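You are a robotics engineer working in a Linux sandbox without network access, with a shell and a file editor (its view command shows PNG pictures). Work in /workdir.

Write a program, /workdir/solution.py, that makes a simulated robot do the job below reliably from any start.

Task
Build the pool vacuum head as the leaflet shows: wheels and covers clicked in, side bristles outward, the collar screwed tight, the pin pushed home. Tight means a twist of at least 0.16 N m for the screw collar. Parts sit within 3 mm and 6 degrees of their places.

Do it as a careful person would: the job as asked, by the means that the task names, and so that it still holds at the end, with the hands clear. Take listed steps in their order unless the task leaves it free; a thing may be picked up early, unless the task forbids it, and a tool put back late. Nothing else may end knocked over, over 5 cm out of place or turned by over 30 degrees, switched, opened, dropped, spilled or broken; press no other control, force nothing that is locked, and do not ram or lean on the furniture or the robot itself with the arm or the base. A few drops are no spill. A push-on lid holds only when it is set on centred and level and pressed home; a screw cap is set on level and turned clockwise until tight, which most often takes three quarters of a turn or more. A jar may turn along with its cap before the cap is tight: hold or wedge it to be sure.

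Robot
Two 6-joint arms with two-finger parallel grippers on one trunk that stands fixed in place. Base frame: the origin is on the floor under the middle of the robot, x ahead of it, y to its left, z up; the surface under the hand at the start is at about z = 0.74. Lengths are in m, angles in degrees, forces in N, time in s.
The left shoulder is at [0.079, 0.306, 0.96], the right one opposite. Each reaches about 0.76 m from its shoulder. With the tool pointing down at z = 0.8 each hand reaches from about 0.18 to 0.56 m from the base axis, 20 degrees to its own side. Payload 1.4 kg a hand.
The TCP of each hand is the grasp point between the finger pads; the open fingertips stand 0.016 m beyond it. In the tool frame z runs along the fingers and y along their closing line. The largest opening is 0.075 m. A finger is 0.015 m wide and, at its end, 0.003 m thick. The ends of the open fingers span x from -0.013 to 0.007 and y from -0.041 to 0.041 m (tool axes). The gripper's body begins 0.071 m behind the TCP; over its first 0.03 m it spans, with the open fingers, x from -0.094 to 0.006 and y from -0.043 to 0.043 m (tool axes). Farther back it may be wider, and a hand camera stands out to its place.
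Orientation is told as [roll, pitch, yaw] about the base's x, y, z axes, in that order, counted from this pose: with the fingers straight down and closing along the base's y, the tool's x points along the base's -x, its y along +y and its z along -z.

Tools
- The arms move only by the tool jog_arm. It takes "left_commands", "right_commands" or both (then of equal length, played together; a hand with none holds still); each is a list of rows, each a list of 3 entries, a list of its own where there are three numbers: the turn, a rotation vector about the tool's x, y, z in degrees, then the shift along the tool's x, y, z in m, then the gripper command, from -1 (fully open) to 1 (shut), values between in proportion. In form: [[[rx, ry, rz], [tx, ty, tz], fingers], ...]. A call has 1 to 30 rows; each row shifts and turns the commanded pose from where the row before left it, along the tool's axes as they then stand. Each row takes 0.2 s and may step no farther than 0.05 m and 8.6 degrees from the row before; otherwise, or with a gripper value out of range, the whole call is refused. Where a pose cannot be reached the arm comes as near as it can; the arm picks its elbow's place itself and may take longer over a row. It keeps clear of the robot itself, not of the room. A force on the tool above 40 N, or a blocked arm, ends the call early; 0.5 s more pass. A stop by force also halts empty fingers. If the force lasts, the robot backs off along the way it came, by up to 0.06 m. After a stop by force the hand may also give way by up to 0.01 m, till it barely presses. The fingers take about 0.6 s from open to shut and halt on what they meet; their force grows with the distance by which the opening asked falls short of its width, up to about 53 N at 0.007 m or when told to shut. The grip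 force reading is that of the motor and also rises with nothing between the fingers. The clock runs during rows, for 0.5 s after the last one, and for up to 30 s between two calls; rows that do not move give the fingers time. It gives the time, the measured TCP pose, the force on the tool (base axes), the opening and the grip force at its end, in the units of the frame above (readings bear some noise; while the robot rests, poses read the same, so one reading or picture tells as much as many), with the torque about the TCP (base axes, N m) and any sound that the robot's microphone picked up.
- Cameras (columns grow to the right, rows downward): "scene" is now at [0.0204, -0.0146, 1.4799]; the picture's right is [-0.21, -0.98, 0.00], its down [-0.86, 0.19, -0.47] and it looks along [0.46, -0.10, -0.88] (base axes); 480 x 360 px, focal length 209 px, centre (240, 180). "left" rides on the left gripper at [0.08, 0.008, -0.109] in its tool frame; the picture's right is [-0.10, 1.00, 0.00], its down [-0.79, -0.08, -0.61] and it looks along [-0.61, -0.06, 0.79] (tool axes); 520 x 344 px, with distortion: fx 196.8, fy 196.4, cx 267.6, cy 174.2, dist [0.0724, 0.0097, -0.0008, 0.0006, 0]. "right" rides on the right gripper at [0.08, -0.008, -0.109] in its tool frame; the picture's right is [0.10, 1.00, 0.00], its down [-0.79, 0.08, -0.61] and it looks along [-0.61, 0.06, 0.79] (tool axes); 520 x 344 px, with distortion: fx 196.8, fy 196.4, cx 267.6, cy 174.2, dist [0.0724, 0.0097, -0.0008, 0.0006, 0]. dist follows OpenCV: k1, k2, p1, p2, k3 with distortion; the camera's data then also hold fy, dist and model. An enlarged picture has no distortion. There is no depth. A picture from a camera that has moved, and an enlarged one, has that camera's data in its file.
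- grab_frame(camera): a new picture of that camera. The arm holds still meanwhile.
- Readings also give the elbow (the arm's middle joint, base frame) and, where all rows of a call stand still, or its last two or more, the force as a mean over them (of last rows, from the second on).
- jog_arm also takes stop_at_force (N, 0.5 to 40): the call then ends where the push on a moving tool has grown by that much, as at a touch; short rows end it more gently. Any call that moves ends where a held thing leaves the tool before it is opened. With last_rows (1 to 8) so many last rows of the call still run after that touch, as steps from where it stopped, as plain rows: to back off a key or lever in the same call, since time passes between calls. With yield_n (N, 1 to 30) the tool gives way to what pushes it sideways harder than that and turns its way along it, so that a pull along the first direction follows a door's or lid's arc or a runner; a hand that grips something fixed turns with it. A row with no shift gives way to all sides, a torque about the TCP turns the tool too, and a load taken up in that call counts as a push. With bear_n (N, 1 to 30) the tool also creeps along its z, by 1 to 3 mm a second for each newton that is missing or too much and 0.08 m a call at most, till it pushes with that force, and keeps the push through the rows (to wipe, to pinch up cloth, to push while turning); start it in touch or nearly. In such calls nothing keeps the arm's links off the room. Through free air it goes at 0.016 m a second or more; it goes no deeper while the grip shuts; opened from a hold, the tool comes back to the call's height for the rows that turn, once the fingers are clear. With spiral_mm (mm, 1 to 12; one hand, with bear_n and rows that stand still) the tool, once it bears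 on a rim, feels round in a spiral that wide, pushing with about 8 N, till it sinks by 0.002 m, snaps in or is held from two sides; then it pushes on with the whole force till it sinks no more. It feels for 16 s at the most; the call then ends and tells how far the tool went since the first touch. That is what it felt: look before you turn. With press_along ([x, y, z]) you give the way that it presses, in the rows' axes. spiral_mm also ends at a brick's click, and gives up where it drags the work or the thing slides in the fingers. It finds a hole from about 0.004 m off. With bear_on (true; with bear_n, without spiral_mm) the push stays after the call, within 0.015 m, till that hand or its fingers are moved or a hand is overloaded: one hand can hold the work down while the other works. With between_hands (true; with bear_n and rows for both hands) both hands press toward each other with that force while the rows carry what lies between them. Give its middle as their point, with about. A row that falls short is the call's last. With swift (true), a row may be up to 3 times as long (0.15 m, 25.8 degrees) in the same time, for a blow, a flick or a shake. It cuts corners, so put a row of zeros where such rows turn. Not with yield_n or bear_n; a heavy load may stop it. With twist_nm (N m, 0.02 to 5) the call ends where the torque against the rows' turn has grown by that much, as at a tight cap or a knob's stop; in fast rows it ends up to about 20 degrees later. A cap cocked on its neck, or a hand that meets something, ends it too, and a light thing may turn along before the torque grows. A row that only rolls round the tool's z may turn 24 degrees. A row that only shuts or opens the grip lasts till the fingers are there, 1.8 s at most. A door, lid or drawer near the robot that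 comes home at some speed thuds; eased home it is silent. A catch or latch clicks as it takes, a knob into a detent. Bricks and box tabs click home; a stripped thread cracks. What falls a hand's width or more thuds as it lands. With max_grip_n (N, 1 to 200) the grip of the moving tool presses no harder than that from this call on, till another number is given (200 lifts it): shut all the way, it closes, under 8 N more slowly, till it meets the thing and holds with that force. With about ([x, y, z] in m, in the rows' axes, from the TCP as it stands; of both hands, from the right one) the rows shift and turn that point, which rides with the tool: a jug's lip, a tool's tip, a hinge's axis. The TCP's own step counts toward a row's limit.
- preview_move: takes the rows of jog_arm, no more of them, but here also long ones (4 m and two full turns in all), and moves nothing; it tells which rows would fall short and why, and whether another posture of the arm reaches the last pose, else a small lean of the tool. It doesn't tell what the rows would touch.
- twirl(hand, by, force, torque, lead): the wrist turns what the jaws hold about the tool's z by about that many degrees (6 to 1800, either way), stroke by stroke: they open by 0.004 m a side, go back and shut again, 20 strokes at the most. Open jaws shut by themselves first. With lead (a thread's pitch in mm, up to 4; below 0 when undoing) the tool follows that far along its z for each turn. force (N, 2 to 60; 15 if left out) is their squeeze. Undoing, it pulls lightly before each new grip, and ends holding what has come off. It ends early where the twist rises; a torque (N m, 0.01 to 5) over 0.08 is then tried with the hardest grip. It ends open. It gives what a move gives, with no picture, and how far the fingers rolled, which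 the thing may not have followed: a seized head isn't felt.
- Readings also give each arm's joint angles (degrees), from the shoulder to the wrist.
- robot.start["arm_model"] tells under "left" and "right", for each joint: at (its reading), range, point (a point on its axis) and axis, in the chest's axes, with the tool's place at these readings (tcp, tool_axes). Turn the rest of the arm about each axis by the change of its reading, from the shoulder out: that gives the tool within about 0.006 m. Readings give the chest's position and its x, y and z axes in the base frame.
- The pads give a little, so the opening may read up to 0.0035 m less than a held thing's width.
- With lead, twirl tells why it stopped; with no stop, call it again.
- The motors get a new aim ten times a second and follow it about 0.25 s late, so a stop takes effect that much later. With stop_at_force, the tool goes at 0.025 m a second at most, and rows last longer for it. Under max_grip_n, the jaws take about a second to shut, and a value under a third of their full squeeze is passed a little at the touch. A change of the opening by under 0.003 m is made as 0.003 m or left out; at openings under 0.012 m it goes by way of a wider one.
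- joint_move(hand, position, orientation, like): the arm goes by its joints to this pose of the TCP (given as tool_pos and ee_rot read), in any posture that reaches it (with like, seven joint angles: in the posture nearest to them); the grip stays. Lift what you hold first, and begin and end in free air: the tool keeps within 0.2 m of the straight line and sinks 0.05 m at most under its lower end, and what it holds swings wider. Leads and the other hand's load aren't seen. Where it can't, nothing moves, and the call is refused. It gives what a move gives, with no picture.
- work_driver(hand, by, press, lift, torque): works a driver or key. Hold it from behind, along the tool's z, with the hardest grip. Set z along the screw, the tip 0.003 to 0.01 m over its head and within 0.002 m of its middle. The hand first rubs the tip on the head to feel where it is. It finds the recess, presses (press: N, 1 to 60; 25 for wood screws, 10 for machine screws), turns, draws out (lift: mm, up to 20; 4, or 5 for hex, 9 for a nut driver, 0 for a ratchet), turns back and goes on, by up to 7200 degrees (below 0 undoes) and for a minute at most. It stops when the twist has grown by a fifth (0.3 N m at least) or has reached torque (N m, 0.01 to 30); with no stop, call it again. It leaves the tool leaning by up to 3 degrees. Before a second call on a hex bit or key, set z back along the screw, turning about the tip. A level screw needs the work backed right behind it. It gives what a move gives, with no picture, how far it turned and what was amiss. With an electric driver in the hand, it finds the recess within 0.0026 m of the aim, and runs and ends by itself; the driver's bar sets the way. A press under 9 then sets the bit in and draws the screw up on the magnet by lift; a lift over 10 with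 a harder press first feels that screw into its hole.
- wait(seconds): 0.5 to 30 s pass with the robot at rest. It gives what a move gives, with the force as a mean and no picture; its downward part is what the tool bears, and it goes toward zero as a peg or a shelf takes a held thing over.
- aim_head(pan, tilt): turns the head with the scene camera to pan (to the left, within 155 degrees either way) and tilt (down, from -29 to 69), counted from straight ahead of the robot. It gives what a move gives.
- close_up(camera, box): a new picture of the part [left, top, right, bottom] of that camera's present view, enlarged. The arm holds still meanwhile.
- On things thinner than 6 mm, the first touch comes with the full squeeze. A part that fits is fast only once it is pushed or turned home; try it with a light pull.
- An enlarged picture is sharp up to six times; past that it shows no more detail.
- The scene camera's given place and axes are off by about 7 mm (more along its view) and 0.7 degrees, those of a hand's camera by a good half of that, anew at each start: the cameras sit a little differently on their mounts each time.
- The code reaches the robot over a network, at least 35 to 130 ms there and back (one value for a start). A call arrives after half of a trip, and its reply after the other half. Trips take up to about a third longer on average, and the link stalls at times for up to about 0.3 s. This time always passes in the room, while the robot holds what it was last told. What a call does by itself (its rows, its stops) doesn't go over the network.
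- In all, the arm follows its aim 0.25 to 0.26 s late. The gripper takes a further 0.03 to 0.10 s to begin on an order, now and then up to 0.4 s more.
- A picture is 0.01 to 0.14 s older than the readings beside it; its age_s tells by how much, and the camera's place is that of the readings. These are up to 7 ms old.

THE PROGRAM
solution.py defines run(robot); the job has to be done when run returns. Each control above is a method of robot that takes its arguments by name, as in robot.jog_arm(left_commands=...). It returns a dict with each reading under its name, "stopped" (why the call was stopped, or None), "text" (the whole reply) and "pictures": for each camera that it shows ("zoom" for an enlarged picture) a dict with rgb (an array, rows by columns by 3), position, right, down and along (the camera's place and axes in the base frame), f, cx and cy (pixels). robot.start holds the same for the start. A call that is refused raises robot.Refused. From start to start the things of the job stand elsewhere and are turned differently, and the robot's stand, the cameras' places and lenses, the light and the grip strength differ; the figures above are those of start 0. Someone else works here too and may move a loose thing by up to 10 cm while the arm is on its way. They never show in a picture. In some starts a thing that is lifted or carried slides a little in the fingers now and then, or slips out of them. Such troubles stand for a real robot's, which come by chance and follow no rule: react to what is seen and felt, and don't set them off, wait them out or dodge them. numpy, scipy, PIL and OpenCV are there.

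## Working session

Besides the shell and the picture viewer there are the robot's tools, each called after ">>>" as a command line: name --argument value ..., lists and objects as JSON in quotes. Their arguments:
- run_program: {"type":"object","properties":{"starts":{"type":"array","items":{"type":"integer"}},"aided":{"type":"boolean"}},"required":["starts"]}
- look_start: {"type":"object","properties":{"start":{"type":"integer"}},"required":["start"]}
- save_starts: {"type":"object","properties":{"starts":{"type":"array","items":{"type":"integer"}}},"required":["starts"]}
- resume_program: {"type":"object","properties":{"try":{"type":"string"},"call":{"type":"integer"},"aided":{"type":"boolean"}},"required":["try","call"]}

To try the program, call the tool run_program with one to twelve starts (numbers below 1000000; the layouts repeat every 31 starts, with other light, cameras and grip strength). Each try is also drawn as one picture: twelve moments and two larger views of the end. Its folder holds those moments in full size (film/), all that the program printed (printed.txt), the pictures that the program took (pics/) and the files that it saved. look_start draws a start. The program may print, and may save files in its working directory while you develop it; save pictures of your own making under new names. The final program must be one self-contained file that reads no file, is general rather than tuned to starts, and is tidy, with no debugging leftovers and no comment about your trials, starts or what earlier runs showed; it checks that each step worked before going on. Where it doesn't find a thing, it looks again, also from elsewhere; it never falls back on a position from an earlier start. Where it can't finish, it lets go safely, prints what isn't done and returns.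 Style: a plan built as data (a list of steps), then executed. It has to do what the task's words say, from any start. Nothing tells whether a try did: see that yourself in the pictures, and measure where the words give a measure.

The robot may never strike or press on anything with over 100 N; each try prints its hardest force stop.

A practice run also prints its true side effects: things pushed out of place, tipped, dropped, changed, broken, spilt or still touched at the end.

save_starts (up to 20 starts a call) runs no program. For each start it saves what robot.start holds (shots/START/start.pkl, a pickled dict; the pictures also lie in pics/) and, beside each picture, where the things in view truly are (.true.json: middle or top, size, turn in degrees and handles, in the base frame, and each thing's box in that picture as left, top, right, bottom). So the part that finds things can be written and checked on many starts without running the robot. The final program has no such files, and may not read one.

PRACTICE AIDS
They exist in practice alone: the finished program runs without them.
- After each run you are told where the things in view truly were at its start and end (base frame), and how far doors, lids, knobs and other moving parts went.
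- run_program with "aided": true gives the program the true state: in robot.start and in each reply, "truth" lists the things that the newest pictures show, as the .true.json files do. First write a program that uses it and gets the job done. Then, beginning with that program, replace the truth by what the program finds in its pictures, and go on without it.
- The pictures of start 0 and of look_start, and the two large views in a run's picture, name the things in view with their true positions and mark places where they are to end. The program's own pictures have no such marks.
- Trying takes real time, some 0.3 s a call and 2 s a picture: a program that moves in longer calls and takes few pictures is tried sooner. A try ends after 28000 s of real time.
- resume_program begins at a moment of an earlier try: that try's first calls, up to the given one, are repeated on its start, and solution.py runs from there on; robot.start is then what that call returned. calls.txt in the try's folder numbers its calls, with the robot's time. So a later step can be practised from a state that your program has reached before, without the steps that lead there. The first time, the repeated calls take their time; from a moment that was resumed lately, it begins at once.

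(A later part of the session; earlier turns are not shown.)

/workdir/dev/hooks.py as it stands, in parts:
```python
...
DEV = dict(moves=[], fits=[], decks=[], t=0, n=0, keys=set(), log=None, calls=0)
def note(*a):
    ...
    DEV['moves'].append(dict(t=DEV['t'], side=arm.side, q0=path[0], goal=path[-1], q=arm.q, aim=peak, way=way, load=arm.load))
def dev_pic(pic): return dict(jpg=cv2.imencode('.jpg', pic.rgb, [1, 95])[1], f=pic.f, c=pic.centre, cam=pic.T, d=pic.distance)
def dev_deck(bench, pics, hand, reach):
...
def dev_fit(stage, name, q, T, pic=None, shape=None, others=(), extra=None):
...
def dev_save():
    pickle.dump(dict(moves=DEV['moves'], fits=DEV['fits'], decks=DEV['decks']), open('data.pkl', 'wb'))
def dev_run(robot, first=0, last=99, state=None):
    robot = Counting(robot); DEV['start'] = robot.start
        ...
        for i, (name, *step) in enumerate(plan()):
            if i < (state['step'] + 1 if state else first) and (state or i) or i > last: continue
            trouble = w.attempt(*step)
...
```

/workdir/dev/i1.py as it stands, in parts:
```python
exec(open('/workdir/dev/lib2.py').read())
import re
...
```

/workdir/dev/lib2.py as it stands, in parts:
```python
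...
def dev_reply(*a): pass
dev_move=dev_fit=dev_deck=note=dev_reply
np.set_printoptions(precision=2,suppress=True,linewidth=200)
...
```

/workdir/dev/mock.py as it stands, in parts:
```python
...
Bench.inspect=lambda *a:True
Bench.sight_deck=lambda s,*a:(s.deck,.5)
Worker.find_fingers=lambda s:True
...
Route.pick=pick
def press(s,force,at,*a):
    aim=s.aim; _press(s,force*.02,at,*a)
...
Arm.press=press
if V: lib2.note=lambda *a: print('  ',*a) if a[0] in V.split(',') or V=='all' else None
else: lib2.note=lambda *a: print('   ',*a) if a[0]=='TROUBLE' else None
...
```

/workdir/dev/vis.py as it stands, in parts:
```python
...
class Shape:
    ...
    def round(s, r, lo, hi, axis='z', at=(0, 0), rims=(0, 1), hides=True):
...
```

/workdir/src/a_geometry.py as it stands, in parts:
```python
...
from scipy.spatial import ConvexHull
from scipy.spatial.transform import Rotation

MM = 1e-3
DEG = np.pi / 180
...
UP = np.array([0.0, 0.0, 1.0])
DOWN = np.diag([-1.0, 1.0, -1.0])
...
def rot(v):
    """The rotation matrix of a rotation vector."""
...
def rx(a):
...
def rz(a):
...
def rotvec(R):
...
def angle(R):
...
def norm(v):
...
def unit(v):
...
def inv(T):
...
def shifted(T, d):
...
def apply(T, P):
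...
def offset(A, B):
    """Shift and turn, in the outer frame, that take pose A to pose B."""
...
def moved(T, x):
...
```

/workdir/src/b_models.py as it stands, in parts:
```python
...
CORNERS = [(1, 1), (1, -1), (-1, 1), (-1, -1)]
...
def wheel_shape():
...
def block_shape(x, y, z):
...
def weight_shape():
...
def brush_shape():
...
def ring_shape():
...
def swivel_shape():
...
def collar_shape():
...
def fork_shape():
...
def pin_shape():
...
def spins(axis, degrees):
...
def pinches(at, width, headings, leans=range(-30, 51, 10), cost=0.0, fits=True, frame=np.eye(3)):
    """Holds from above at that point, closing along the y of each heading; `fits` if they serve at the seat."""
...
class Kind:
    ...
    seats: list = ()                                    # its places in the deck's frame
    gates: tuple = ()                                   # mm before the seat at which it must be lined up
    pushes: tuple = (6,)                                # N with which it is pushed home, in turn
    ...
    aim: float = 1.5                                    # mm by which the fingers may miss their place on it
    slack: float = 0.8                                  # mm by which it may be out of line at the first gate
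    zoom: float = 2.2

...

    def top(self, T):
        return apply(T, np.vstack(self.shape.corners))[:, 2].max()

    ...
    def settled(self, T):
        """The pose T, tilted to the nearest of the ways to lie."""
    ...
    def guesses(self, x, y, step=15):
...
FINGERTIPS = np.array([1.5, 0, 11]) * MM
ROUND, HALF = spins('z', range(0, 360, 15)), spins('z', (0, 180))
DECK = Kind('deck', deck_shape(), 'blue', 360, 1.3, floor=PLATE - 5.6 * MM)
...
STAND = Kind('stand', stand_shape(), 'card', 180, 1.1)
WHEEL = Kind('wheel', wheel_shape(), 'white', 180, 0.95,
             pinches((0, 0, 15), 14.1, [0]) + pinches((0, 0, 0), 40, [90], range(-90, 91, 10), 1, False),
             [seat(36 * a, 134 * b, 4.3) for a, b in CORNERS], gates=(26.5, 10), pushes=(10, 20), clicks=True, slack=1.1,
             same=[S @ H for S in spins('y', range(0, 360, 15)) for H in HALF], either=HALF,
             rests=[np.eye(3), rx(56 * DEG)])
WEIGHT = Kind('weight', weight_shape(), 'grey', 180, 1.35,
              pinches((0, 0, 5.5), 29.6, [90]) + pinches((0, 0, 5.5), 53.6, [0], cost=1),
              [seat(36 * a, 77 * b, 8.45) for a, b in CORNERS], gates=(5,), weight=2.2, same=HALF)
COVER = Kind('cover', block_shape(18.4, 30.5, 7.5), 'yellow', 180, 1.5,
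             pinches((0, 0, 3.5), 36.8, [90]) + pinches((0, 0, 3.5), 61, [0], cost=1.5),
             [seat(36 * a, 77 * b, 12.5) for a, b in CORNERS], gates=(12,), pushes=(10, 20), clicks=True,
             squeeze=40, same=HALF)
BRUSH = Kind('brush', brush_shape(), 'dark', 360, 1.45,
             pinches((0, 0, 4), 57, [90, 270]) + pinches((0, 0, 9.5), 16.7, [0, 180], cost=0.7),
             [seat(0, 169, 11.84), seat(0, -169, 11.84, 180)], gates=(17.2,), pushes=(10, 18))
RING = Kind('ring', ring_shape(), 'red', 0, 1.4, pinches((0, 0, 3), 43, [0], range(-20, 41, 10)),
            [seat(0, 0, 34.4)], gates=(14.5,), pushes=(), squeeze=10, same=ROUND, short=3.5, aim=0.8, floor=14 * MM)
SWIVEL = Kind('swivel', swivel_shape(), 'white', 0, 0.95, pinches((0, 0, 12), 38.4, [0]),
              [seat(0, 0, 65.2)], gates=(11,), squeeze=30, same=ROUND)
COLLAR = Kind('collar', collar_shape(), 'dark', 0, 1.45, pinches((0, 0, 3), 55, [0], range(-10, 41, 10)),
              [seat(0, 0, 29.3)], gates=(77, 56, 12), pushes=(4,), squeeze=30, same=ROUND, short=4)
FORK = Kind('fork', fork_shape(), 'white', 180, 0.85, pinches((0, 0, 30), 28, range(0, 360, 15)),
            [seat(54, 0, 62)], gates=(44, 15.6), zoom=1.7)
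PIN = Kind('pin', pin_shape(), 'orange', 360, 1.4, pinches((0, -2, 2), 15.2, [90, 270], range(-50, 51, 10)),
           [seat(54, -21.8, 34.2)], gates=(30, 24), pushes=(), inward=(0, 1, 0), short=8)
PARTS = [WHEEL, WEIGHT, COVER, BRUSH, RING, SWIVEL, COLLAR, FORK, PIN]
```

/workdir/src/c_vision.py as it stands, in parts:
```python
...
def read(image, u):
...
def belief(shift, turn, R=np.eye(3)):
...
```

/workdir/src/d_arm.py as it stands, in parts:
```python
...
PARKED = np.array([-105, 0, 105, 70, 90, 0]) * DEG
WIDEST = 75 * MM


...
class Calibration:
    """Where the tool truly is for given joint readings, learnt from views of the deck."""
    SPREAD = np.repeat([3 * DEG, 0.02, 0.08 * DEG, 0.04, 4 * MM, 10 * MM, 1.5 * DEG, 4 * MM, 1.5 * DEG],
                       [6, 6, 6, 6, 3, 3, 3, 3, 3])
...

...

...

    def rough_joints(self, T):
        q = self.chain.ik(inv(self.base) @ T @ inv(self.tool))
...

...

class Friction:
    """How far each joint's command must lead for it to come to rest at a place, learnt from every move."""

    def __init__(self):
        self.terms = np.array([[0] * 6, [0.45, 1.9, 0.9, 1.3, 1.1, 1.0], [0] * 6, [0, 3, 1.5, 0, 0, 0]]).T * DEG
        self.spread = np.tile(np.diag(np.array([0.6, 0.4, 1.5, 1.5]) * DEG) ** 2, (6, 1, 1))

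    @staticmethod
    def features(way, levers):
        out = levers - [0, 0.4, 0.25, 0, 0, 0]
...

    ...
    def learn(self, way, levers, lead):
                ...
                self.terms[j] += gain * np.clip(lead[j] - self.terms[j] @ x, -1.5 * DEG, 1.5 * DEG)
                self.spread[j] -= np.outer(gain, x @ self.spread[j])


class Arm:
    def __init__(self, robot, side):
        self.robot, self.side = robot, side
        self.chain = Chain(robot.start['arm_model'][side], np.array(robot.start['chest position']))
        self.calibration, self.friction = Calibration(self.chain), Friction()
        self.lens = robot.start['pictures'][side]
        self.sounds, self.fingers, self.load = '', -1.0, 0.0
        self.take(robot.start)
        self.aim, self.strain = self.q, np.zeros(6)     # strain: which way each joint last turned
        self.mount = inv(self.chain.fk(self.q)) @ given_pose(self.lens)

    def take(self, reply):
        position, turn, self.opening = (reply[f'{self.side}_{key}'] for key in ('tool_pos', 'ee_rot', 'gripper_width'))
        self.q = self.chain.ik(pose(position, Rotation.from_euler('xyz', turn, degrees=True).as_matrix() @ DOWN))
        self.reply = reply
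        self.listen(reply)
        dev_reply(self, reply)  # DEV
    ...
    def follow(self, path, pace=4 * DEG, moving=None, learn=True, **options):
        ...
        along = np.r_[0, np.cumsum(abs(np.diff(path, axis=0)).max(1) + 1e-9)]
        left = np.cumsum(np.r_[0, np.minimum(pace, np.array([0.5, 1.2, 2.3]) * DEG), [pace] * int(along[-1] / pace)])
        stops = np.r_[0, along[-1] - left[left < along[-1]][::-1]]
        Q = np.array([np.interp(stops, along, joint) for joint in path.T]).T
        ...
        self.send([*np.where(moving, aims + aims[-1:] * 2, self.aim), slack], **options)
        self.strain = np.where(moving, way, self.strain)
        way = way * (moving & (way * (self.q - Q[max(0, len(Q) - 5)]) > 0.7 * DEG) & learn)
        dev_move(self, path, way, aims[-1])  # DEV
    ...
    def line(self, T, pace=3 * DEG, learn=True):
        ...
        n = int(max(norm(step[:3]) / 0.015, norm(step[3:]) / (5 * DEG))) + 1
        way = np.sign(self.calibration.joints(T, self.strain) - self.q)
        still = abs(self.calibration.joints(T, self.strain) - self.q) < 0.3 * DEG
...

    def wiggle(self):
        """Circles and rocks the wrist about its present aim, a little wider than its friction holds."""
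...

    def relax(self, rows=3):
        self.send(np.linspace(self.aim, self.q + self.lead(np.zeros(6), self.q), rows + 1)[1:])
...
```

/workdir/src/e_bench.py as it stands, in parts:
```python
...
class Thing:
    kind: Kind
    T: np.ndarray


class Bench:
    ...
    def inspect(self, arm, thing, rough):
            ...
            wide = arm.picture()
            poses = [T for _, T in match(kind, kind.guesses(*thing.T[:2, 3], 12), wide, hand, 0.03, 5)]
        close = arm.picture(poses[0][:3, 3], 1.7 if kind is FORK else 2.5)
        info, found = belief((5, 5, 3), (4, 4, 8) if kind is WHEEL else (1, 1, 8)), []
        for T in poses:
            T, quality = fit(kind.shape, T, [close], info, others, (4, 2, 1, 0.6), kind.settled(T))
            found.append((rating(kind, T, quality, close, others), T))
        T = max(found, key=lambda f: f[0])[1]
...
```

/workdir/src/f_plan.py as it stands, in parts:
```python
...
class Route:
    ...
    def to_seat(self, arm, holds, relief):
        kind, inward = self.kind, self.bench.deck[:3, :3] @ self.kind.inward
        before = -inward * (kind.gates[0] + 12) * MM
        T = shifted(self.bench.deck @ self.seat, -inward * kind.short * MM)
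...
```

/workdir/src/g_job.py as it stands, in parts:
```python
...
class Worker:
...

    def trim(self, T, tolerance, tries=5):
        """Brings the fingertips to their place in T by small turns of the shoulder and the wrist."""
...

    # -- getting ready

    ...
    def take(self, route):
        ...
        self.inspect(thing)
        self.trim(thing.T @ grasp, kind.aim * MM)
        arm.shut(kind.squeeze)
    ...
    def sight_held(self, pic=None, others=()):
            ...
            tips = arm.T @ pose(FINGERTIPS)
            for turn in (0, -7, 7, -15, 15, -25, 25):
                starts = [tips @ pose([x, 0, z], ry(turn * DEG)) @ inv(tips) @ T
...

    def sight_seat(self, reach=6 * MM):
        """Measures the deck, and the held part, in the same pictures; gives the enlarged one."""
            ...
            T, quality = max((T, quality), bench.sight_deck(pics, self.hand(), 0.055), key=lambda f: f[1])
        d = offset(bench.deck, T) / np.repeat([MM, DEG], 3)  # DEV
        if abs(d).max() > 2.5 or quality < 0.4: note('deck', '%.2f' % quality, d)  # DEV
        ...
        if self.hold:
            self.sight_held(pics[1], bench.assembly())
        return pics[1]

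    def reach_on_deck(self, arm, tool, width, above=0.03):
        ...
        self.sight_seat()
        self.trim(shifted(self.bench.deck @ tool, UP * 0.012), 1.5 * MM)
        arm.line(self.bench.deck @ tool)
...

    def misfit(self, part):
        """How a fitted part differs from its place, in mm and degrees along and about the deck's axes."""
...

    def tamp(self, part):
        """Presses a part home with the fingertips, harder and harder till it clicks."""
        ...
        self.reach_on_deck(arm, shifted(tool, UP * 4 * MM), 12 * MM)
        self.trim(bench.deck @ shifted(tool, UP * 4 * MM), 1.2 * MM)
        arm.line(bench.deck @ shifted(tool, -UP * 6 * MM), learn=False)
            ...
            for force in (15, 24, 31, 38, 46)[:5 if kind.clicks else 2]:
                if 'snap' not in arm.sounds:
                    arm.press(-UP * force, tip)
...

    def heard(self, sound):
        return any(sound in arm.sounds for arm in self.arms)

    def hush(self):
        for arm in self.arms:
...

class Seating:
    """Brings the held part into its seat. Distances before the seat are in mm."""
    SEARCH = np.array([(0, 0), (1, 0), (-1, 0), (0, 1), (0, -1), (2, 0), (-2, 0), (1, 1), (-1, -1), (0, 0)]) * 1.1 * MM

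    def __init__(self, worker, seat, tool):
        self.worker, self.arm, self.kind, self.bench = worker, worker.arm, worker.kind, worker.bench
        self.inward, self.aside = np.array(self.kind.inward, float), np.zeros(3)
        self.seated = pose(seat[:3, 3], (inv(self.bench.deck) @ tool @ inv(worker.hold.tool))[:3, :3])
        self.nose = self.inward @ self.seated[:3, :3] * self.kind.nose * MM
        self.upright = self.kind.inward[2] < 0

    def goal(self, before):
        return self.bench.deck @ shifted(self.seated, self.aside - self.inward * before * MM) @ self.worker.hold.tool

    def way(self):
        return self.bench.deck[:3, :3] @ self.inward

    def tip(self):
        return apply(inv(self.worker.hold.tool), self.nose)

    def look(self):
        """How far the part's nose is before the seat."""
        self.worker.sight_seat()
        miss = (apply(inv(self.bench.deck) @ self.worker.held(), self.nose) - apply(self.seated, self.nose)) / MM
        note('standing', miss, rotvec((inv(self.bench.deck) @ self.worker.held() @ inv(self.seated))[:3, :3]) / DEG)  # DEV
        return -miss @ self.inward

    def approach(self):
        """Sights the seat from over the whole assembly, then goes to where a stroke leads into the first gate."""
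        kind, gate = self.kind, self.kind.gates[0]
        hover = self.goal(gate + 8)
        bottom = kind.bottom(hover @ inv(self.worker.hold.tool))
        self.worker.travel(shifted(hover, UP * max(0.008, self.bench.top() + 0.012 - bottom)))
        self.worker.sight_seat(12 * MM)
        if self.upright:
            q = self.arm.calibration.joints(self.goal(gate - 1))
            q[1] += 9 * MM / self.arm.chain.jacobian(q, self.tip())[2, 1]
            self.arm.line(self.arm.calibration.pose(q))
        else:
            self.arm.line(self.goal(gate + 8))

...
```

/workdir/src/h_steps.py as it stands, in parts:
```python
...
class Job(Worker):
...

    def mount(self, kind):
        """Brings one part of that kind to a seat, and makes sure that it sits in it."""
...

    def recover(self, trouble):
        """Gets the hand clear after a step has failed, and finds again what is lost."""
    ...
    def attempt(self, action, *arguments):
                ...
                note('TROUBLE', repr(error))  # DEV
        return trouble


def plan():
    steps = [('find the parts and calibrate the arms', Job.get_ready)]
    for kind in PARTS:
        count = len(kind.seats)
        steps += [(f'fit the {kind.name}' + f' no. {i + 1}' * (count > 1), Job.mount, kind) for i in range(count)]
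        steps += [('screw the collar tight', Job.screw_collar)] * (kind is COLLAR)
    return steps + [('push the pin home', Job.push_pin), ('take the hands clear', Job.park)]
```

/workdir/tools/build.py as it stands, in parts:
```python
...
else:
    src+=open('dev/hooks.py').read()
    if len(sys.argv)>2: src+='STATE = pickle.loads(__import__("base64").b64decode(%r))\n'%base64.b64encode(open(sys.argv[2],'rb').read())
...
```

```bash
cd /workdir; cp -r src tmp/src_014; python - <<'E'
import re
def sub(f, a, b, n=1):
    s=open(f).read(); assert s.count(a)>=1, (f,a); assert n==0 or s.count(a)==n,(f,a,s.count(a)); open(f,'w').write(s.replace(a,b))
def between(f, a, b, new):
    s=open(f).read(); i=s.index(a); j=s.index(b,i) if b else len(s); open(f,'w').write(s[:i]+new+s[j:])
sub('src/a_geometry.py','from scipy.spatial.transform import Rotation\n','from scipy.spatial.transform import Rotation\nfrom scipy.special import ndtr\n')
f='src/d_arm.py'
between(f,'    SPREAD = np.repeat','    def rough_joints','''    SPREAD = np.repeat([3 * DEG, 0.02, 0.04, 4 * MM, 10 * MM, 1.5 * DEG, 4 * MM, 1.5 * DEG, 0.08 * DEG],
                       [6, 6, 6, 3, 3, 3, 3, 3, 1])

    def __init__(self, chain):
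        self.chain, self.views = chain, []
        self.use(np.zeros(len(self.SPREAD)))

    def use(self, values):
        self.values, e = values, values * self.SPREAD
        self.zero, self.scale, self.sag = e[:18].reshape(3, 6)
        self.longer = e[18:21]
        self.base = pose(self.chain.root + e[21:24], rot(e[24:27])) @ pose(-self.chain.root)
        self.tool = pose(e[27:30], rot(e[30:33]))
        self.play = (e[33] - PLAY) * np.eye(6)[0]

    def pose(self, q, strain=0):
        q = q + self.zero + self.scale * (q - MIDDLE) + self.play * strain + self.sag * self.chain.levers(q)
        return self.base @ self.chain.fk(q, self.longer) @ self.tool

''')
sub(f,'WIDEST = 75 * MM\n','PLAY = 0.18 * DEG                                       # of the turntable, to either side\nWIDEST = 75 * MM\n')
sub(f,'''class Friction:
    """How far each joint's command must lead for it to come to rest at a place, learnt from every move."""
''','''class Friction:
    """How far each joint's command must lead for it to come to rest at a place, learnt from every move."""
    YIELD = np.array([0.75, 0.75, 0.75, 0.36, 0.36, 0.36])
    STICKING = np.array([0.3, 0.9, 0.5, 0.45, 0.45, 0.3]) * DEG
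''')
sub(f,'''(6, 1, 1))

    @staticmethod''','''(6, 1, 1))
        self.sticking = np.array([self.STICKING] * 2)

    @staticmethod''')
sub(f,'''                self.spread[j] -= np.outer(gain, x @ self.spread[j])
''','''                self.spread[j] -= np.outer(gain, x @ self.spread[j])

    def kick(self, turns):
        """How far beyond its lead a command must go, for one row, to turn each joint by so much."""
        return np.sign(turns) * np.where(turns > 0, *self.sticking) + turns / self.YIELD

    def learn_kick(self, turns, got):
        short = np.clip(np.sign(turns) * (turns - got) / self.YIELD, -DEG, DEG)
        self.sticking += 0.25 * short * [turns > 0, turns < 0]
        self.sticking = np.clip(self.sticking, self.STICKING - 0.8 * DEG, self.STICKING + 0.8 * DEG)
''')
sub(f,'''        self.take(robot.start)
        self.aim, self.strain = self.q, np.zeros(6)     # strain: which way each joint last turned
''','''        self.q, self.strain = np.zeros(6), 0.0          # strain: at which side of its play the turntable is
        self.take(robot.start)
        self.aim = self.q
''')
sub(f,'''        self.q = self.chain.ik(pose(position, Rotation.from_euler('xyz', turn, degrees=True).as_matrix() @ DOWN))
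        self.reply = reply
''','''        q = self.chain.ik(pose(position, Rotation.from_euler('xyz', turn, degrees=True).as_matrix() @ DOWN))
        self.q, self.strain, self.reply = q, np.clip(self.strain + (q - self.q)[0] / PLAY, -1, 1), reply
''')
sub(f,"        self.strain = np.where(moving, way, self.strain)\n","")
sub(f,'''        left = np.cumsum(np.r_[0, np.minimum(pace, np.array([0.5, 1.2, 2.3]) * DEG), [pace] * int(along[-1] / pace)])
''','''        left = np.cumsum(np.r_[0, np.minimum(pace, np.array([0.5, 1.2, 2.3]) * DEG), [pace] * int(along[-1] / pace)])
''')
between(f,'        way = np.sign(self.calibration.joints(T, self.strain) - self.q)','    def press(','''        turns = self.calibration.joints(T, self.strain) - self.q
        moving = abs(turns) > 0.3 * DEG
        strain = np.sign(turns[0]) if moving[0] else self.strain
        path = [self.calibration.joints(moved(start, step * i / n), strain) for i in range(1, n + 1)]
        self.follow(np.where(moving, path, self.q), pace, moving, learn)

    def corrections(self, T, at, joints):
        """The turns of these joints that bring a point of the tool to its place in T; with the last joint, the
        tool's heading too. Also how fast each joint moves the point."""
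        now, rows = self.T, [0, 1, 2, 5][:len(joints)]
        lever = np.array([1, 1, 1, 0.04, 0.04, 0.04])
        J = (self.chain.jacobian(self.q, at) * lever[:, None])[rows]
        miss = (np.r_[apply(T, at) - apply(now, at), offset(now, T)[3:]] * lever)[rows]
        turns = np.zeros(6)
        turns[joints] = np.linalg.lstsq(J[:, joints], miss, rcond=0.02)[0]
        return turns, np.linalg.norm(J, axis=0)

    def nudge(self, turns):
        """Turns joints by small angles. A steady pull would make them jump, so they get a short kick."""
        if turns[:3].any():
            turns = turns * (np.arange(6) < 3)
        far = abs(turns) > np.array([0.3, 1.1, 1.1, 1.1, 1.1, 1.1]) * DEG
        if far.any():
            return self.follow(self.q + turns * far, 1.2 * DEG, far, learn=False)
        start = self.q
        slack, kick = (start + self.lead(way, start) for way in (np.zeros(6), np.sign(turns)))
        self.send([slack, kick + self.friction.kick(turns), slack, slack])
        self.friction.learn_kick(turns, self.q - start)
        dev_kick(self, turns, start)  # DEV

    def trim(self, T, at, tolerance, joints=(1, 3, 4, 5), later=0):
        """Brings a point of the tool to its place in T, but for some turns that are left for later."""
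        for _ in range(12):
            turns, levers = self.corrections(T, at, list(joints))
            off = abs(turns - later) * levers > tolerance
            if not off.any():
                break
            self.nudge((turns - later) * off)
        note('trim', _, (turns - later) * levers * 1e3)  # DEV

''')
between(f,'    def wiggle(self)','    def relax(','')

f='src/b_models.py'
between(f,'    gates: tuple = ()','    pushes:','''    gates: tuple = ()                                   # narrows: mm before the seat, and the play to either side
    nose: float = 0                                     # mm from its origin to what leads through the gates
''')
between(f,'    slack: float = 0.8','    def top(','''    farther: float = 0                                  # mm by which its rounded edges make it look farther away
    proud: float = 2.5                                  # mm by which it may stand before its seat when let go
    zoom: float = 2.2

''')
between(f,"WHEEL = Kind(","PARTS = [",'''WHEEL = Kind('wheel', wheel_shape(), 'white', 180, 0.95,
             pinches((0, 0, 15), 14.1, [0]) + pinches((0, 0, 0), 40, [90], range(-90, 91, 10), 1, False),
             [seat(36 * a, 134 * b, 4.3) for a, b in CORNERS], [(26.3, 4, 1.8), (16.5, 4, 1.4), (10, 1.9, 1.4)],
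             pushes=(10, 20), clicks=True, same=[S @ H for S in spins('y', range(0, 360, 15)) for H in HALF],
             either=HALF, rests=[np.eye(3), rx(56 * DEG)], farther=-1.2)
WEIGHT = Kind('weight', weight_shape(), 'grey', 180, 1.35,
              pinches((0, 0, 5.5), 29.6, [90]) + pinches((0, 0, 5.5), 53.6, [0], cost=1),
              [seat(36 * a, 77 * b, 8.45) for a, b in CORNERS], [(5, 1.4, 1.4)], 8.45, weight=2.2, same=HALF,
              farther=-1)
COVER = Kind('cover', block_shape(18.4, 30.5, 7.5), 'yellow', 180, 1.5,
             pinches((0, 0, 3.5), 36.8, [90]) + pinches((0, 0, 3.5), 61, [0], cost=1.5),
             [seat(36 * a, 77 * b, 12.5) for a, b in CORNERS], [(11.9, 0.55, 0.55)], 7.5, pushes=(10, 20), clicks=True,
             squeeze=40, same=HALF, farther=1.3)
BRUSH = Kind('brush', brush_shape(), 'dark', 360, 1.45,
             pinches((0, 0, 4), 57, [90, 270]) + pinches((0, 0, 9.5), 16.7, [0, 180], cost=0.7),
             [seat(0, 169, 11.84), seat(0, -169, 11.84, 180)], [(20, 0.6, 1.2)], 11.84, pushes=(10, 18), farther=-1)
RING = Kind('ring', ring_shape(), 'red', 0, 1.4, pinches((0, 0, 3), 43, [0], range(-20, 41, 10)),
            [seat(0, 0, 34.4)], [(14.5, 1.3, 1.3)], 1.8, pushes=(), squeeze=10, same=ROUND, short=3.5, aim=0.8,
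            floor=14 * MM)
SWIVEL = Kind('swivel', swivel_shape(), 'white', 0, 0.95, pinches((0, 0, 12), 38.4, [0]),
              [seat(0, 0, 65.2)], [(11, 1.3, 1.3)], 29, squeeze=30, same=ROUND)
COLLAR = Kind('collar', collar_shape(), 'dark', 0, 1.45, pinches((0, 0, 3), 55, [0], range(-10, 41, 10)),
              [seat(0, 0, 29.3)], [(77, 3, 3), (56, 1.4, 1.4)], pushes=(4,), squeeze=30, same=ROUND, short=4, proud=14)
FORK = Kind('fork', fork_shape(), 'white', 180, 0.85, pinches((0, 0, 30), 28, range(0, 360, 15)),
            [seat(54, 0, 62)], [(44, 4, 0.6), (15.6, 0.9, 0.6)], 62, zoom=1.7)
PIN = Kind('pin', pin_shape(), 'orange', 360, 1.4, pinches((0, -2, 2), 15.2, [90, 270], range(-50, 51, 10)),
           [seat(54, -21.8, 34.2)], [(30, 1.5, 1.5), (23.6, 1.5, 1.5)], 39.5, pushes=(), inward=(0, 1, 0), short=8,
           proud=14)
''')
sub('src/f_plan.py','(kind.gates[0] + 12)','(kind.gates[0][0] + 12)')

f='src/e_bench.py'
sub(f,'''    kind: Kind
    T: np.ndarray
''','''    kind: Kind
    T: np.ndarray
    askew: bool = False                                 # it lies on something uneven
''')
sub(f,'''            poses = [T for _, T in match(kind, kind.guesses(*thing.T[:2, 3], 12), wide, hand, 0.03, 5)]
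''','''            guesses = poses if thing.askew else kind.guesses(*thing.T[:2, 3], 12)
            poses = [T for _, T in match(kind, guesses, wide, hand, 0.03, 5)]
''')
sub(f,'''(4, 4, 8) if kind is WHEEL else (1, 1, 8)), []
''','''(4, 4, 8) if kind is WHEEL or thing.askew else (1, 1, 8)), []
        expected = (lambda T: T) if thing.askew else kind.settled
''')
sub(f,'kind.settled(T))\n','expected(T))\n',2)
s=open(f).read()
s+='''
    def glimpse_deck(self, pic, hand):
        """The same from an enlarged picture alone, for when the hand has hardly moved."""
        others, info = hand + self.assembly()[1:], belief((3, 3, 0.5), (0.15, 0.15, 1))
        T = Outline(DECK.shape, self.deck, [pic], others, gap=7).best([self.deck], info, 3, 0.005, self.deck)[0]
        T, quality = fit(DECK.shape, T, [pic], info, others, (1.2, 0.6), self.deck)
        dev_fit('deck', 'glimpse', quality, T, pic, DECK.shape, others)  # DEV
        return T, quality
'''
open(f,'w').write(s)

f='src/g_job.py'
between(f,'    def trim(self, T, tolerance','    # -- getting ready','')
sub(f,'self.trim(thing.T @ grasp, kind.aim * MM)','arm.trim(thing.T @ grasp, FINGERTIPS, kind.aim * MM)')
sub(f,'self.trim(shifted(self.bench.deck @ tool, UP * 0.012), 1.5 * MM)','arm.trim(shifted(self.bench.deck @ tool, UP * 0.012), FINGERTIPS, 1.5 * MM)')
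sub(f,'self.trim(bench.deck @ shifted(tool, UP * 4 * MM), 1.2 * MM)','arm.trim(bench.deck @ shifted(tool, UP * 4 * MM), tip, 1.2 * MM)')
sub(f,"for turn in (0, -7, 7, -15, 15, -25, 25):","for turn in (0, -7, 7, -15, 15, -25, 25)[:1 if kind is WHEEL else 7]:")
between(f,'    def sight_seat(','        d = offset(bench.deck, T)','''    def sight_seat(self, reach=0.0):
        """Measures the deck, which may be off by `reach`, and the held part together; gives the enlarged picture."""
        self.check_grip()
        arm, bench = self.arm, self.bench
        close = (self.held()[:3, 3], self.kind.zoom) if self.hold else (apply(arm.T, np.array([0, 0, 0.03])), 1.9)
        pics = [arm.picture(*close)]
        T, quality = (bench.deck, 0) if reach else bench.glimpse_deck(pics[0], self.hand())
        for reach in (max(reach, 6 * MM), 55 * MM):
            if quality < 0.37:
                pics = pics if len(pics) > 1 else [arm.picture(), *pics]
                T, quality = max((T, quality), bench.sight_deck(pics, self.hand(), reach), key=lambda f: f[1])
''')
sub(f,'''            self.sight_held(pics[1], bench.assembly())
        return pics[1]''','''            self.sight_held(pics[-1], bench.assembly())
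        return pics[-1]''')
between(f,'    def misfit(self, part)','    def tamp(','''    def sight_fitted(self, part):
        """Where a fitted part is in the deck's frame."""
        kind, bench, pic = part.kind, self.bench, self.sight_seat(12 * MM)
        T, others = bench.deck @ part.T, self.hand() + bench.assembly(part)
        info = belief(0.4 + 3 * abs(np.array(kind.inward)), 3, bench.deck[:3, :3])
        starts = [shifted(T, -bench.deck[:3, :3] @ kind.inward * d * MM) for d in np.arange(0, kind.proud, 4)]
        guided = max((measure(kind.shape, start, [pic], info, others) for start in starts), key=lambda f: f[1])
        free = measure(kind.shape, guided[0], [pic], belief(6, 6), others)
        T, quality = free if free[1] > guided[1] + 0.12 else guided
        dev_fit('seated', kind.name, quality, T, pic, kind.shape, others, bench.deck @ part.T)  # DEV
        note('SEATED', kind.name, '%.2f %.2f' % (guided[1], free[1]), offset(part.T, inv(bench.deck) @ T) / np.repeat([MM, DEG], 3), offset(part.T, inv(bench.deck) @ free[0])[:3] / MM, self.arm.sounds)  # DEV
        if quality < 0.22:
            bench.fitted.remove(part)
            raise Lost(f'the {kind.name} is not in its seat')
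        return inv(bench.deck) @ T

''')
sub(f,"if 'snap' not in arm.sounds:","if not self.clicked():")
between(f,'    def heard(self','    def hush','''    def clicked(self):
        return any(arm.sounds.rfind('snap') > arm.sounds.rfind('pop') for arm in self.arms)

''')
between(f,'class Seating:',None,'''class Seating:
    """Brings the held part through its gates into its seat. Lengths are in mm, along the deck's axes.

    One big joint drives the part in, as that keeps its line best; others steer it beforehand. What the camera
    tells is a little off, so it keeps odds on where the opening truly is, and betters them with every try."""
    OFFSETS = np.linspace(-5, 5, 51)

    def __init__(self, worker, seat, tool):
        self.worker, self.arm, self.kind, self.bench = worker, worker.arm, worker.kind, worker.bench
        self.inward = np.array(self.kind.inward, float)
        self.across = np.eye(3)[self.inward == 0]
        self.seated = pose(seat[:3, 3], (inv(self.bench.deck) @ tool @ inv(worker.hold.tool))[:3, :3])
        self.nose = self.inward @ self.seated[:3, :3] * self.kind.nose * MM
        self.joints = ([1, 3, 4] if self.inward[2] else [0, 1, 3]) + [5] * bool(self.kind.period)
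        self.driver, self.farther = np.arange(6) == self.joints[0], self.kind.farther
        radii = np.hypot(*np.meshgrid(self.OFFSETS, self.OFFSETS))
        self.odds = np.exp(-0.5 * (radii / 0.7) ** 2) + 0.03 * np.exp(-0.5 * (radii / 2) ** 2)

    def ray(self):
        return unit((inv(self.worker.hold.tool) - self.arm.mount)[:3, 3]) @ (inv(self.arm.T) @ self.bench.deck)[:3, :3]

    def tip(self):
        return apply(inv(self.worker.hold.tool), self.nose)

    def way(self):
        return self.bench.deck[:3, :3] @ self.inward

    def goal(self, before, aim=(0, 0)):
        away = np.dot(aim, self.across) + self.farther * self.ray() - before * self.inward
        return self.bench.deck @ shifted(self.seated, away * MM) @ self.worker.hold.tool

    def drive(self, distance, q):
        """The driver's turn that takes the nose inward by that distance."""
        return self.driver * distance * MM / (self.way() @ self.arm.chain.jacobian(q, self.tip())[:3, self.joints[0]])

    def standing(self):
        """How far the nose is before the seat, how far it is off to the sides, and the part's tilt."""
        part = inv(self.bench.deck) @ self.worker.held()
        miss = (apply(part, self.nose) - apply(self.seated, self.nose)) / MM - self.farther * self.ray()
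        axis = (part @ inv(self.seated))[:3, :3] @ self.inward
        return -miss @ self.inward, self.across @ miss, norm(np.cross(axis, self.inward))

    def look(self, reach=0.0):
        self.worker.sight_seat(reach)
        note('standing', '%.1f' % self.standing()[0], self.standing()[1], rotvec((inv(self.bench.deck) @ self.worker.held() @ inv(self.seated))[:3, :3]) / DEG)  # DEV

    def next_gate(self):
        before, _, tilt = self.standing()
        return next((gate for gate in self.kind.gates if before + 22 * tilt > gate[0] - 2.2), None)

    def chances(self, play, offsets):
        return ndtr((play - abs(self.OFFSETS - offsets)) / 0.3)

    def best_aim(self, gate):
        A, B = (self.chances(play, self.OFFSETS[:, None]) for play in gate[1:])
        return self.OFFSETS[list(np.unravel_index((A @ self.odds @ B).argmax(), A.shape))]

    def approach(self):
        """Sights the seat from over the whole assembly."""
        hover = self.goal(self.kind.gates[0][0] + 8)
        bottom = self.kind.bottom(hover @ inv(self.worker.hold.tool))
        self.worker.travel(shifted(hover, UP * max(0.01, self.bench.top() + 0.012 - bottom)))
        self.arm.resume()
        self.look(12 * MM)

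    def set_out(self, gate):
        """Goes, with all joints, to where a stroke leads into the gate with the part level."""
        q = self.arm.calibration.joints(self.goal(gate[0]))
        self.arm.line(self.arm.calibration.pose(q - self.drive(8, q)))
        self.look(6 * MM)

    def line_up(self, gate, aim):
        room, leeway = (6.5, 2.5) if gate is self.kind.gates[0] else (4.5, 1.4)
        tolerance = np.where(self.driver, leeway, np.clip(0.35 * min(gate[1:]), 0.22, 0.8)) * MM
        self.arm.trim(self.goal(gate[0], aim), self.tip(), tolerance, self.joints, self.drive(room, self.arm.q))

    def stroke(self, before):
        turns = self.arm.corrections(self.goal(before), self.tip(), self.joints)[0]
        with suppress(Halted):
            self.arm.follow(self.arm.q + turns * self.driver, 0.6 * DEG, self.driver, learn=False)

    def try_gate(self, gate):
        before, _, tilt = self.standing()
        if before > gate[0] + 14 or tilt > 2.2 * DEG and gate is self.kind.gates[0]:
            self.set_out(gate)
        aim = self.best_aim(gate)
        self.line_up(gate, aim)
        if min(gate[1:]) < 1:
            self.look()
            self.line_up(gate, aim)
        self.stroke(gate[0] - 8)
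        self.look()
        if self.next_gate() is gate:
            slope = self.ray() @ self.inward
            self.farther -= 0.7 * np.clip(self.standing()[0] - gate[0], -3, 3) * slope / (slope ** 2 + 0.05)
            for at in (aim, self.standing()[1]):
                self.odds *= 1 - 0.55 * np.outer(*map(self.chances, gate[1:], at))
        note('GATE', gate[0], 'aim', aim, 'BLOCKED farther %.1f' % self.farther if self.next_gate() is gate else 'passed')  # DEV

    def push_home(self):
        kind, arm = self.kind, self.arm
        with suppress(Halted):
            if self.standing()[0] > kind.short + 4:
                arm.line(self.goal(kind.short), 1.5 * DEG, learn=False)
                self.look()  # DEV
            left = max(0, self.standing()[0] - kind.short)
            for force in kind.pushes:
                if not self.worker.clicked():
                    arm.press(self.way() * force, self.tip(), self.way() * left * MM)
                    note('press', force, np.array(arm.reply[arm.side + '_wrist_force']))  # DEV
                left = 0

    def run(self):
        self.approach()
        self.set_out(self.kind.gates[0])
        for _ in range(14 + 3 * len(self.kind.gates)):
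            gate = self.next_gate()
            if gate is None or self.worker.clicked():
                self.push_home()
                self.worker.check_grip()
                self.bench.fitted.append(Thing(self.kind, self.seated))
                return self.worker.let_go()
            self.try_gate(gate)
        raise Trouble(f'the {self.kind.name} does not go in')
''')

f='src/h_steps.py'
between(f,'    def mount(self, kind)','    def recover(','''    def bring(self, kind):
        """Brings one part of that kind to a seat, if need be by way of the table."""
        seat, afresh = self.free_seat(kind), bool(self.hold)
        route = Route(self.bench, self.arms, kind, seat)
        for _ in range(6):
            if not self.hold:
                self.take(route)
            tool, at_seat = route.place(self.arm, self.hold, afresh)
            note('place', at_seat, tool[:3, 3] * 1e3, 'q', self.arm.calibration.joints(tool) / DEG)  # DEV
            if at_seat:
                self.hush()
                return Seating(self, seat, tool).run()
            self.set_down(tool)
            afresh = False
        raise Trouble(f'the {kind.name} could not be brought to its seat')

    def mount(self, kind, count):
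        """Sees to it that so many parts of that kind are home, going by the last one's click or else by its looks."""
        bench = self.bench
        if sum(t.kind is kind for t in bench.fitted) < count:
            self.bring(kind)
        part = bench.fitted[-1]
        for _ in range(3):
            if kind.clicks and self.clicked():
                return
            T = self.sight_fitted(part)
            miss, inward = offset(part.T, T), np.array(kind.inward)
            high, aside = -miss[:3] @ inward / MM, norm(np.cross(miss[:3], inward)) / MM
            if aside > 2.2 or norm(np.cross(miss[3:], inward)) > 4.5 * DEG or high > max(kind.gates[-1][0] - 2.2, kind.proud):
                bench.fitted.remove(part)
                bench.loose.append(Thing(kind, bench.deck @ T, askew=True))
                raise Trouble(f'the {kind.name} is not in its seat')
            if high < kind.proud and not kind.clicks:
                return
            self.tamp(part)
        raise Trouble(f'the {kind.name} does not go home')

    def screw_collar(self):
        bench, collar = self.bench, self.bench.fitted[-1]
        poses = [bench.deck @ pose(collar.T[:3, 3] + UP * 2 * MM, rz(a * DEG)) for a in range(90, -91, -10)]
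        arm, tools = best_hold(self.arms, self.arm, poses, COLLAR.pinches, Relief(bench.obstacles(collar)), 7)
        tools, width = inv(bench.deck) @ tools, COLLAR.pinches[0].width + 11 * MM
        self.reach_on_deck(arm, tools[0], width)
        for stroke in range(24):
            arm.trim(bench.deck @ tools[0], FINGERTIPS, 1.5 * MM)
            arm.shut(30)
            q0, d0 = arm.T, bench.deck  # DEV
            try:
                arm.follow([arm.calibration.joints(bench.deck @ shifted(T, -UP * 3 * MM)) for T in tools[1:]], 2.5 * DEG,
                           learn=False, twist_nm=0.3)
            except Halted as halt:
                note('halted', halt)  # DEV
            note('stroke', stroke, 'w %.1f' % (arm.opening * 1e3), offset(q0, arm.T) / np.repeat([MM, DEG], 3), np.round(arm.reply[arm.side + '_moment'], 2).tolist(), np.array(arm.reply[arm.side + '_wrist_force']))  # DEV
            rest = angle((inv(bench.deck @ tools[-1]) @ arm.T)[:3, :3])
            arm.relax()
            arm.open(width)
            self.sight_fitted(collar)
            note('deck moved', offset(d0, bench.deck) / np.repeat([MM, DEG], 3))  # DEV
            if rest > 10 * DEG and stroke > 1:
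                break
            arm.follow([arm.calibration.joints(bench.deck @ T) for T in tools[-2::-1]])
            self.sight_seat(6 * MM)
        arm.rise(0.04)

    def push_pin(self):
        bench, pin = self.bench, self.bench.fitted[-1]
        out = max(0, (pin.T - self.sight_fitted(pin))[1, 3] / MM)
        grip = pinches((54, -4.5 - out / 2, 36), 61, [0], [39])[0].tool
        arm = min(self.arms, key=lambda arm: reach_cost(arm, (bench.deck @ grip)[None], [0 * UP])[0] + (arm is not self.arm))
        self.hush()
        self.reach_on_deck(arm, grip, WIDEST, 0.04)
        arm.trim(bench.deck @ grip, FINGERTIPS, 1.5 * MM)
        note('squeeze at', offset(grip, inv(bench.deck) @ arm.T) / np.repeat([MM, DEG], 3), np.array(arm.reply[arm.side + '_wrist_force']))  # DEV
        for force in (6, 12, 20, 30, 50):
            arm.shut(force)
            note('squeeze', force, 'w %.1f' % (arm.opening * 1e3), arm.reply[arm.side + '_grasp_force'])  # DEV
        arm.open(WIDEST)
        arm.rise(0.04)
        self.sight_fitted(pin)

''')
between(f,"def plan():",None,'''def plan():
    steps = [('find the parts and calibrate the arms', Job.get_ready)]
    for kind in PARTS:
        count = len(kind.seats)
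        steps += [(f'fit the {kind.name}' + f' no. {n}' * (count > 1), Job.mount, kind, n) for n in range(1, count + 1)]
        steps += [('screw the collar tight', Job.screw_collar)] * (kind is COLLAR)
    return steps + [('push the pin home', Job.push_pin), ('take the hands clear', Job.park)]


def run(robot):
    job, steps = Job(robot), plan()
    for i, (name, *step) in enumerate(steps):
        trouble = job.attempt(*step)
        if trouble:
            job.give_up()
            print(f'Could not {name}: {trouble}.')
            print('Not done:', '; '.join(step[0] for step in steps[i:-1]))
            return
    print('The vacuum head is built.')
''')
sub(f,'''        return trouble

''','''        return trouble

    def give_up(self):
        """Sets down what the hand holds, and takes the hands clear."""
        with suppress(Trouble, self.robot.Refused):
            self.recover(None)
            if self.hold:
                self.set_down(Route(self.bench, self.arms, self.kind, self.kind.seats[0]).place(self.arm, self.hold, True)[0])
            self.park()

''')
f='dev/hooks.py'
sub(f,"def dev_pic(pic)","def dev_kick(arm, turns, start): DEV.setdefault('kicks', []).append(dict(t=DEV['t'], side=arm.side, turns=turns, got=arm.q - start, q=start, st=arm.friction.sticking.copy(), load=arm.load))\ndef dev_pic(pic)")
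sub(f,"decks=DEV['decks'])","decks=DEV['decks'], kicks=DEV.get('kicks'))")
sub(f,"def dev_run(robot, first=0, last=99, state=None):","""def dev_claim(tag):
    for k in range(99):
        try: os.close(os.open('/tmp/claim_%s_%d' % (tag, k), os.O_CREAT | os.O_EXCL)); return k
        except FileExistsError: pass
def dev_run(robot, only=range(99), state=None):""")
sub(f,"if i < (state['step'] + 1 if state else first) and (state or i) or i > last: continue","if state and i <= state['step'] or i not in only: continue")
sub('dev/lib2.py','dev_move=dev_fit','dev_kick=dev_move=dev_fit')
sub('dev/mock.py',"Bench.sight_deck=lambda s,*a:(s.deck,.5)","Bench.sight_deck=Bench.glimpse_deck=lambda s,*a:(s.deck,.5)")
sub('dev/mock.py',"if V: lib2.note","""def nudge(s,turns): s.follow(s.q+turns,moving=turns!=0)
Arm.nudge=nudge
if V: lib2.note""")
E
cat > dev/x_scene.py <<'E'
def run(robot):
    w = DEV['w'] = Worker(robot); w.clear_view(); out = dict(tiles=[])
    class R:
        def aim_head(s, **k): return robot.aim_head(**k)
        def grab_frame(s, **k):
            r = robot.grab_frame(**k); out['wide'] = r['pictures']['scene']; return r
        def close_up(s, **k):
            r = robot.close_up(**k); out['tiles'].append(r['pictures']['zoom']); return r
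    mosaic(R()); pickle.dump(out, open('scene.pkl', 'wb'))
E
cd dev; (OMP_NUM_THREADS=1 python mock.py 31 33 > ../tmp/o1.txt 2>&1 &  V=GATE,standing,trim,SEATED OMP_NUM_THREADS=1 python mock.py 49 > ../tmp/o2.txt 2>&1; wait); cat ../tmp/o1.txt; head -30 ../tmp/o2.txt; tail -70 ../tmp/o2.txt; cd ..; python tools/build.py dev/x_scene.py
```

```text
31 calls 508 time 1324 cpu 54
33 calls 488 time 1275 cpu 47
find the parts and calibrate the arms
fit the wheel no. 1
   trim 0 [ 0.    0.18  0.   -0.08  1.15  0.22]
   standing 74.1 [1.66 0.54] [-0.11 -0.03  0.18]
   standing 34.3 [ 3.09 -1.33] [-0.8  -0.56  0.18]
   trim 1 [ 0.    1.75  0.    0.    0.   -0.13]
   standing 18.3 [-1.89  2.36] [0.46 1.03 0.13]
   GATE 26.3 aim [0. 0.] passed
   trim 1 [ 0.    0.04  0.    0.05  0.01 -0.13]
   standing 8.6 [-1.92  2.39] [0.76 1.26 0.13]
   GATE 16.5 aim [0. 0.] passed
   trim 1 [ 0.    0.05  0.    0.05  0.01 -0.14]
   standing 2.1 [-1.98  2.47] [0.96 1.41 0.13]
   GATE 10 aim [0. 0.] passed
   SEATED wheel 0.60 0.60 [ 0.  0. -0.  0. -0.  0.] [ 0.  0. -0.] 
   trim 1 [ 0.    0.01  0.    0.03 -0.   -0.08]
   trim 1 [ 0.   -0.01  0.    0.04  0.   -0.09]
fit the wheel no. 2
   trim 1 [ 0.   -0.25  0.    0.1  -0.    0.19]
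   standing 74.5 [2.28 0.5 ] [-0.06 -0.13  0.2 ]
   standing 34.4 [ 3.19 -0.66] [-0.66 -0.6   0.2 ]
   trim 1 [0.   1.17 0.   0.21 0.01 0.01]
   standing 17.8 [-1.75  2.23] [ 0.4   0.98 -0.  ]
   GATE 26.3 aim [0. 0.] passed
   trim 1 [0.   0.04 0.   0.04 0.02 0.01]
   standing 7.9 [-1.92  2.46] [ 0.72  1.23 -0.  ]
   GATE 16.5 aim [0. 0.] passed
   trim 1 [0.   0.05 0.   0.05 0.01 0.01]
   standing 1.4 [-1.99  2.54] [ 0.89  1.37 -0.  ]
   GATE 10 aim [0. 0.] passed
   trim 1 [ 0.   -0.77  0.    0.18 -0.    0.17]
   standing 29.1 [1.05 0.93] [-0.02 -0.05  0.18]
   standing 19.8 [ 3.16 -1.53] [-0.96 -0.86  0.18]
   trim 1 [0.   1.96 0.   0.08 0.01 0.  ]
   standing 3.1 [-2.15  2.47] [0.59 0.98 0.19]
   GATE 11 aim [0. 0.] passed
   SEATED swivel 0.60 0.60 [ 0. -0. -0. -0.  0.  0.] [ 0. -0. -0.] 
fit the collar
   trim 1 [ 0.   -0.78  0.    0.21  0.   -0.18]
   standing 94.9 [ 1.02 -1.05] [-0.02  0.01 -0.18]
   standing 85.0 [2.04 0.43] [ 0.87 -0.6  -0.18]
   trim 1 [0.   0.92 0.   0.01 0.01 0.  ]
   standing 69.0 [-1.1  -1.59] [-0.53  0.95 -0.18]
   GATE 77 aim [0. 0.] passed
   trim 1 [ 0.   -0.08  0.   -0.16  0.01  0.  ]
   standing 48.0 [-1.38 -2.  ] [-1.82  1.83 -0.18]
   GATE 56 aim [0. 0.] passed
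   standing 4.0 [ 1.08 -0.96] [ 0.01 -0.01 -0.18]
   SEATED collar 0.60 0.60 [ 0.  0. -0. -0.  0. -0.] [ 0.  0. -0.] 
screw the collar tight
   trim 1 [ 0.    0.01  0.   -0.01  0.    0.1 ]
   trim 1 [ 0.    0.01  0.   -0.01  0.    0.1 ]
   SEATED collar 0.60 0.60 [ 0.  0. -0. -0.  0. -0.] [ 0.  0. -0.] 
   trim 1 [ 0.  -0.   0.   0.   0.  -0.1]
   SEATED collar 0.60 0.60 [ 0.  0. -0. -0.  0. -0.] [ 0.  0. -0.] 
   trim 1 [ 0.  -0.   0.   0.   0.  -0.1]
   SEATED collar 0.60 0.60 [ 0.  0. -0. -0.  0. -0.] [ 0.  0. -0.] 
   trim 1 [ 0.  -0.   0.   0.   0.  -0.1]
   SEATED collar 0.60 0.60 [ 0.  0. -0. -0.  0. -0.] [ 0.  0. -0.] 
   trim 1 [ 0.  -0.   0.   0.   0.  -0.1]
   SEATED collar 0.60 0.60 [ 0.  0. -0. -0.  0. -0.] [ 0.  0. -0.] 
   trim 1 [ 0.  -0.   0.   0.   0.  -0.1]
   SEATED collar 0.60 0.60 [ 0.  0. -0. -0.  0. -0.] [ 0.  0. -0.] 
fit the fork
   trim 1 [ 0.   -0.11  0.   -0.03 -0.    0.07]
   standing 106.2 [ 1.16 -1.15] [ 0.   -0.02 -0.18]
   standing 52.0 [3.05 0.55] [ 0.63 -0.72 -0.18]
   trim 1 [ 0.    1.6   0.    0.12  0.   -0.09]
   standing 52.0 [1.9  1.83] [ 0.89 -0.49 -0.06]
   trim 0 [ 0.    1.6   0.    0.12  0.   -0.09]
   standing 35.7 [-2.14 -1.8 ] [-0.41  0.96 -0.06]
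   GATE 44 aim [0. 0.] passed
   standing 23.6 [3.38 0.92] [ 0.64 -0.72 -0.18]
   trim 1 [ 0.    0.02  0.    0.09  0.   -0.09]
   standing 20.1 [1.28 1.27] [ 0.62 -0.18 -0.06]
   trim 0 [ 0.    0.01  0.    0.09  0.   -0.09]
   standing 7.3 [-2.51 -2.14] [-0.41  0.96 -0.06]
   GATE 15.6 aim [0. 0.] passed
   standing 0.0 [ 1.08 -1.15] [ 0.   -0.   -0.18]
   SEATED fork 0.60 0.60 [-0. -0. -0.  0.  0.  0.] [-0. -0. -0.] 
fit the pin
   trim 0 [ 0.    0.21  0.   -0.11  0.81  0.23]
   trim 0 [ 0.   -0.53  0.   -0.07  0.94  0.21]
   standing 39.0 [  1.37 109.77] [ 0.04 -0.1  -0.19]
   standing 37.4 [ 6.32 -0.02] [-0.    0.   -1.14]
   trim 0 [ 1.27 -0.04  0.    0.06  0.   -0.  ]
   standing 24.7 [-4.71 -0.02] [-0.    0.    0.82]
   GATE 30 aim [0. 0.] passed
   trim 2 [-0.01  0.01  0.    0.04  0.    0.51]
   standing 20.7 [-2.39  0.03] [ 0.5 -0.9  1.1]
   GATE 23.6 aim [0. 0.] passed
   standing 8.0 [ 0.01 -0.02] [-0.  0. -0.]
   SEATED pin 0.60 0.60 [-0.  0.  0.  0.  0. -0.] [-0.  0.  0.] 
push the pin home
   SEATED pin 0.60 0.60 [-0.  0.  0.  0.  0. -0.] [-0.  0.  0.] 
   trim 1 [ 0.   -0.57  0.    0.3   0.    0.07]
   trim 1 [ 0.   -0.58  0.    0.32  0.    0.07]
   SEATED pin 0.60 0.60 [-0.  0.  0.  0.  0. -0.] [-0.  0.  0.] 
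take the hands clear
49 calls 512 time 1320 cpu 47
2171 lines
```

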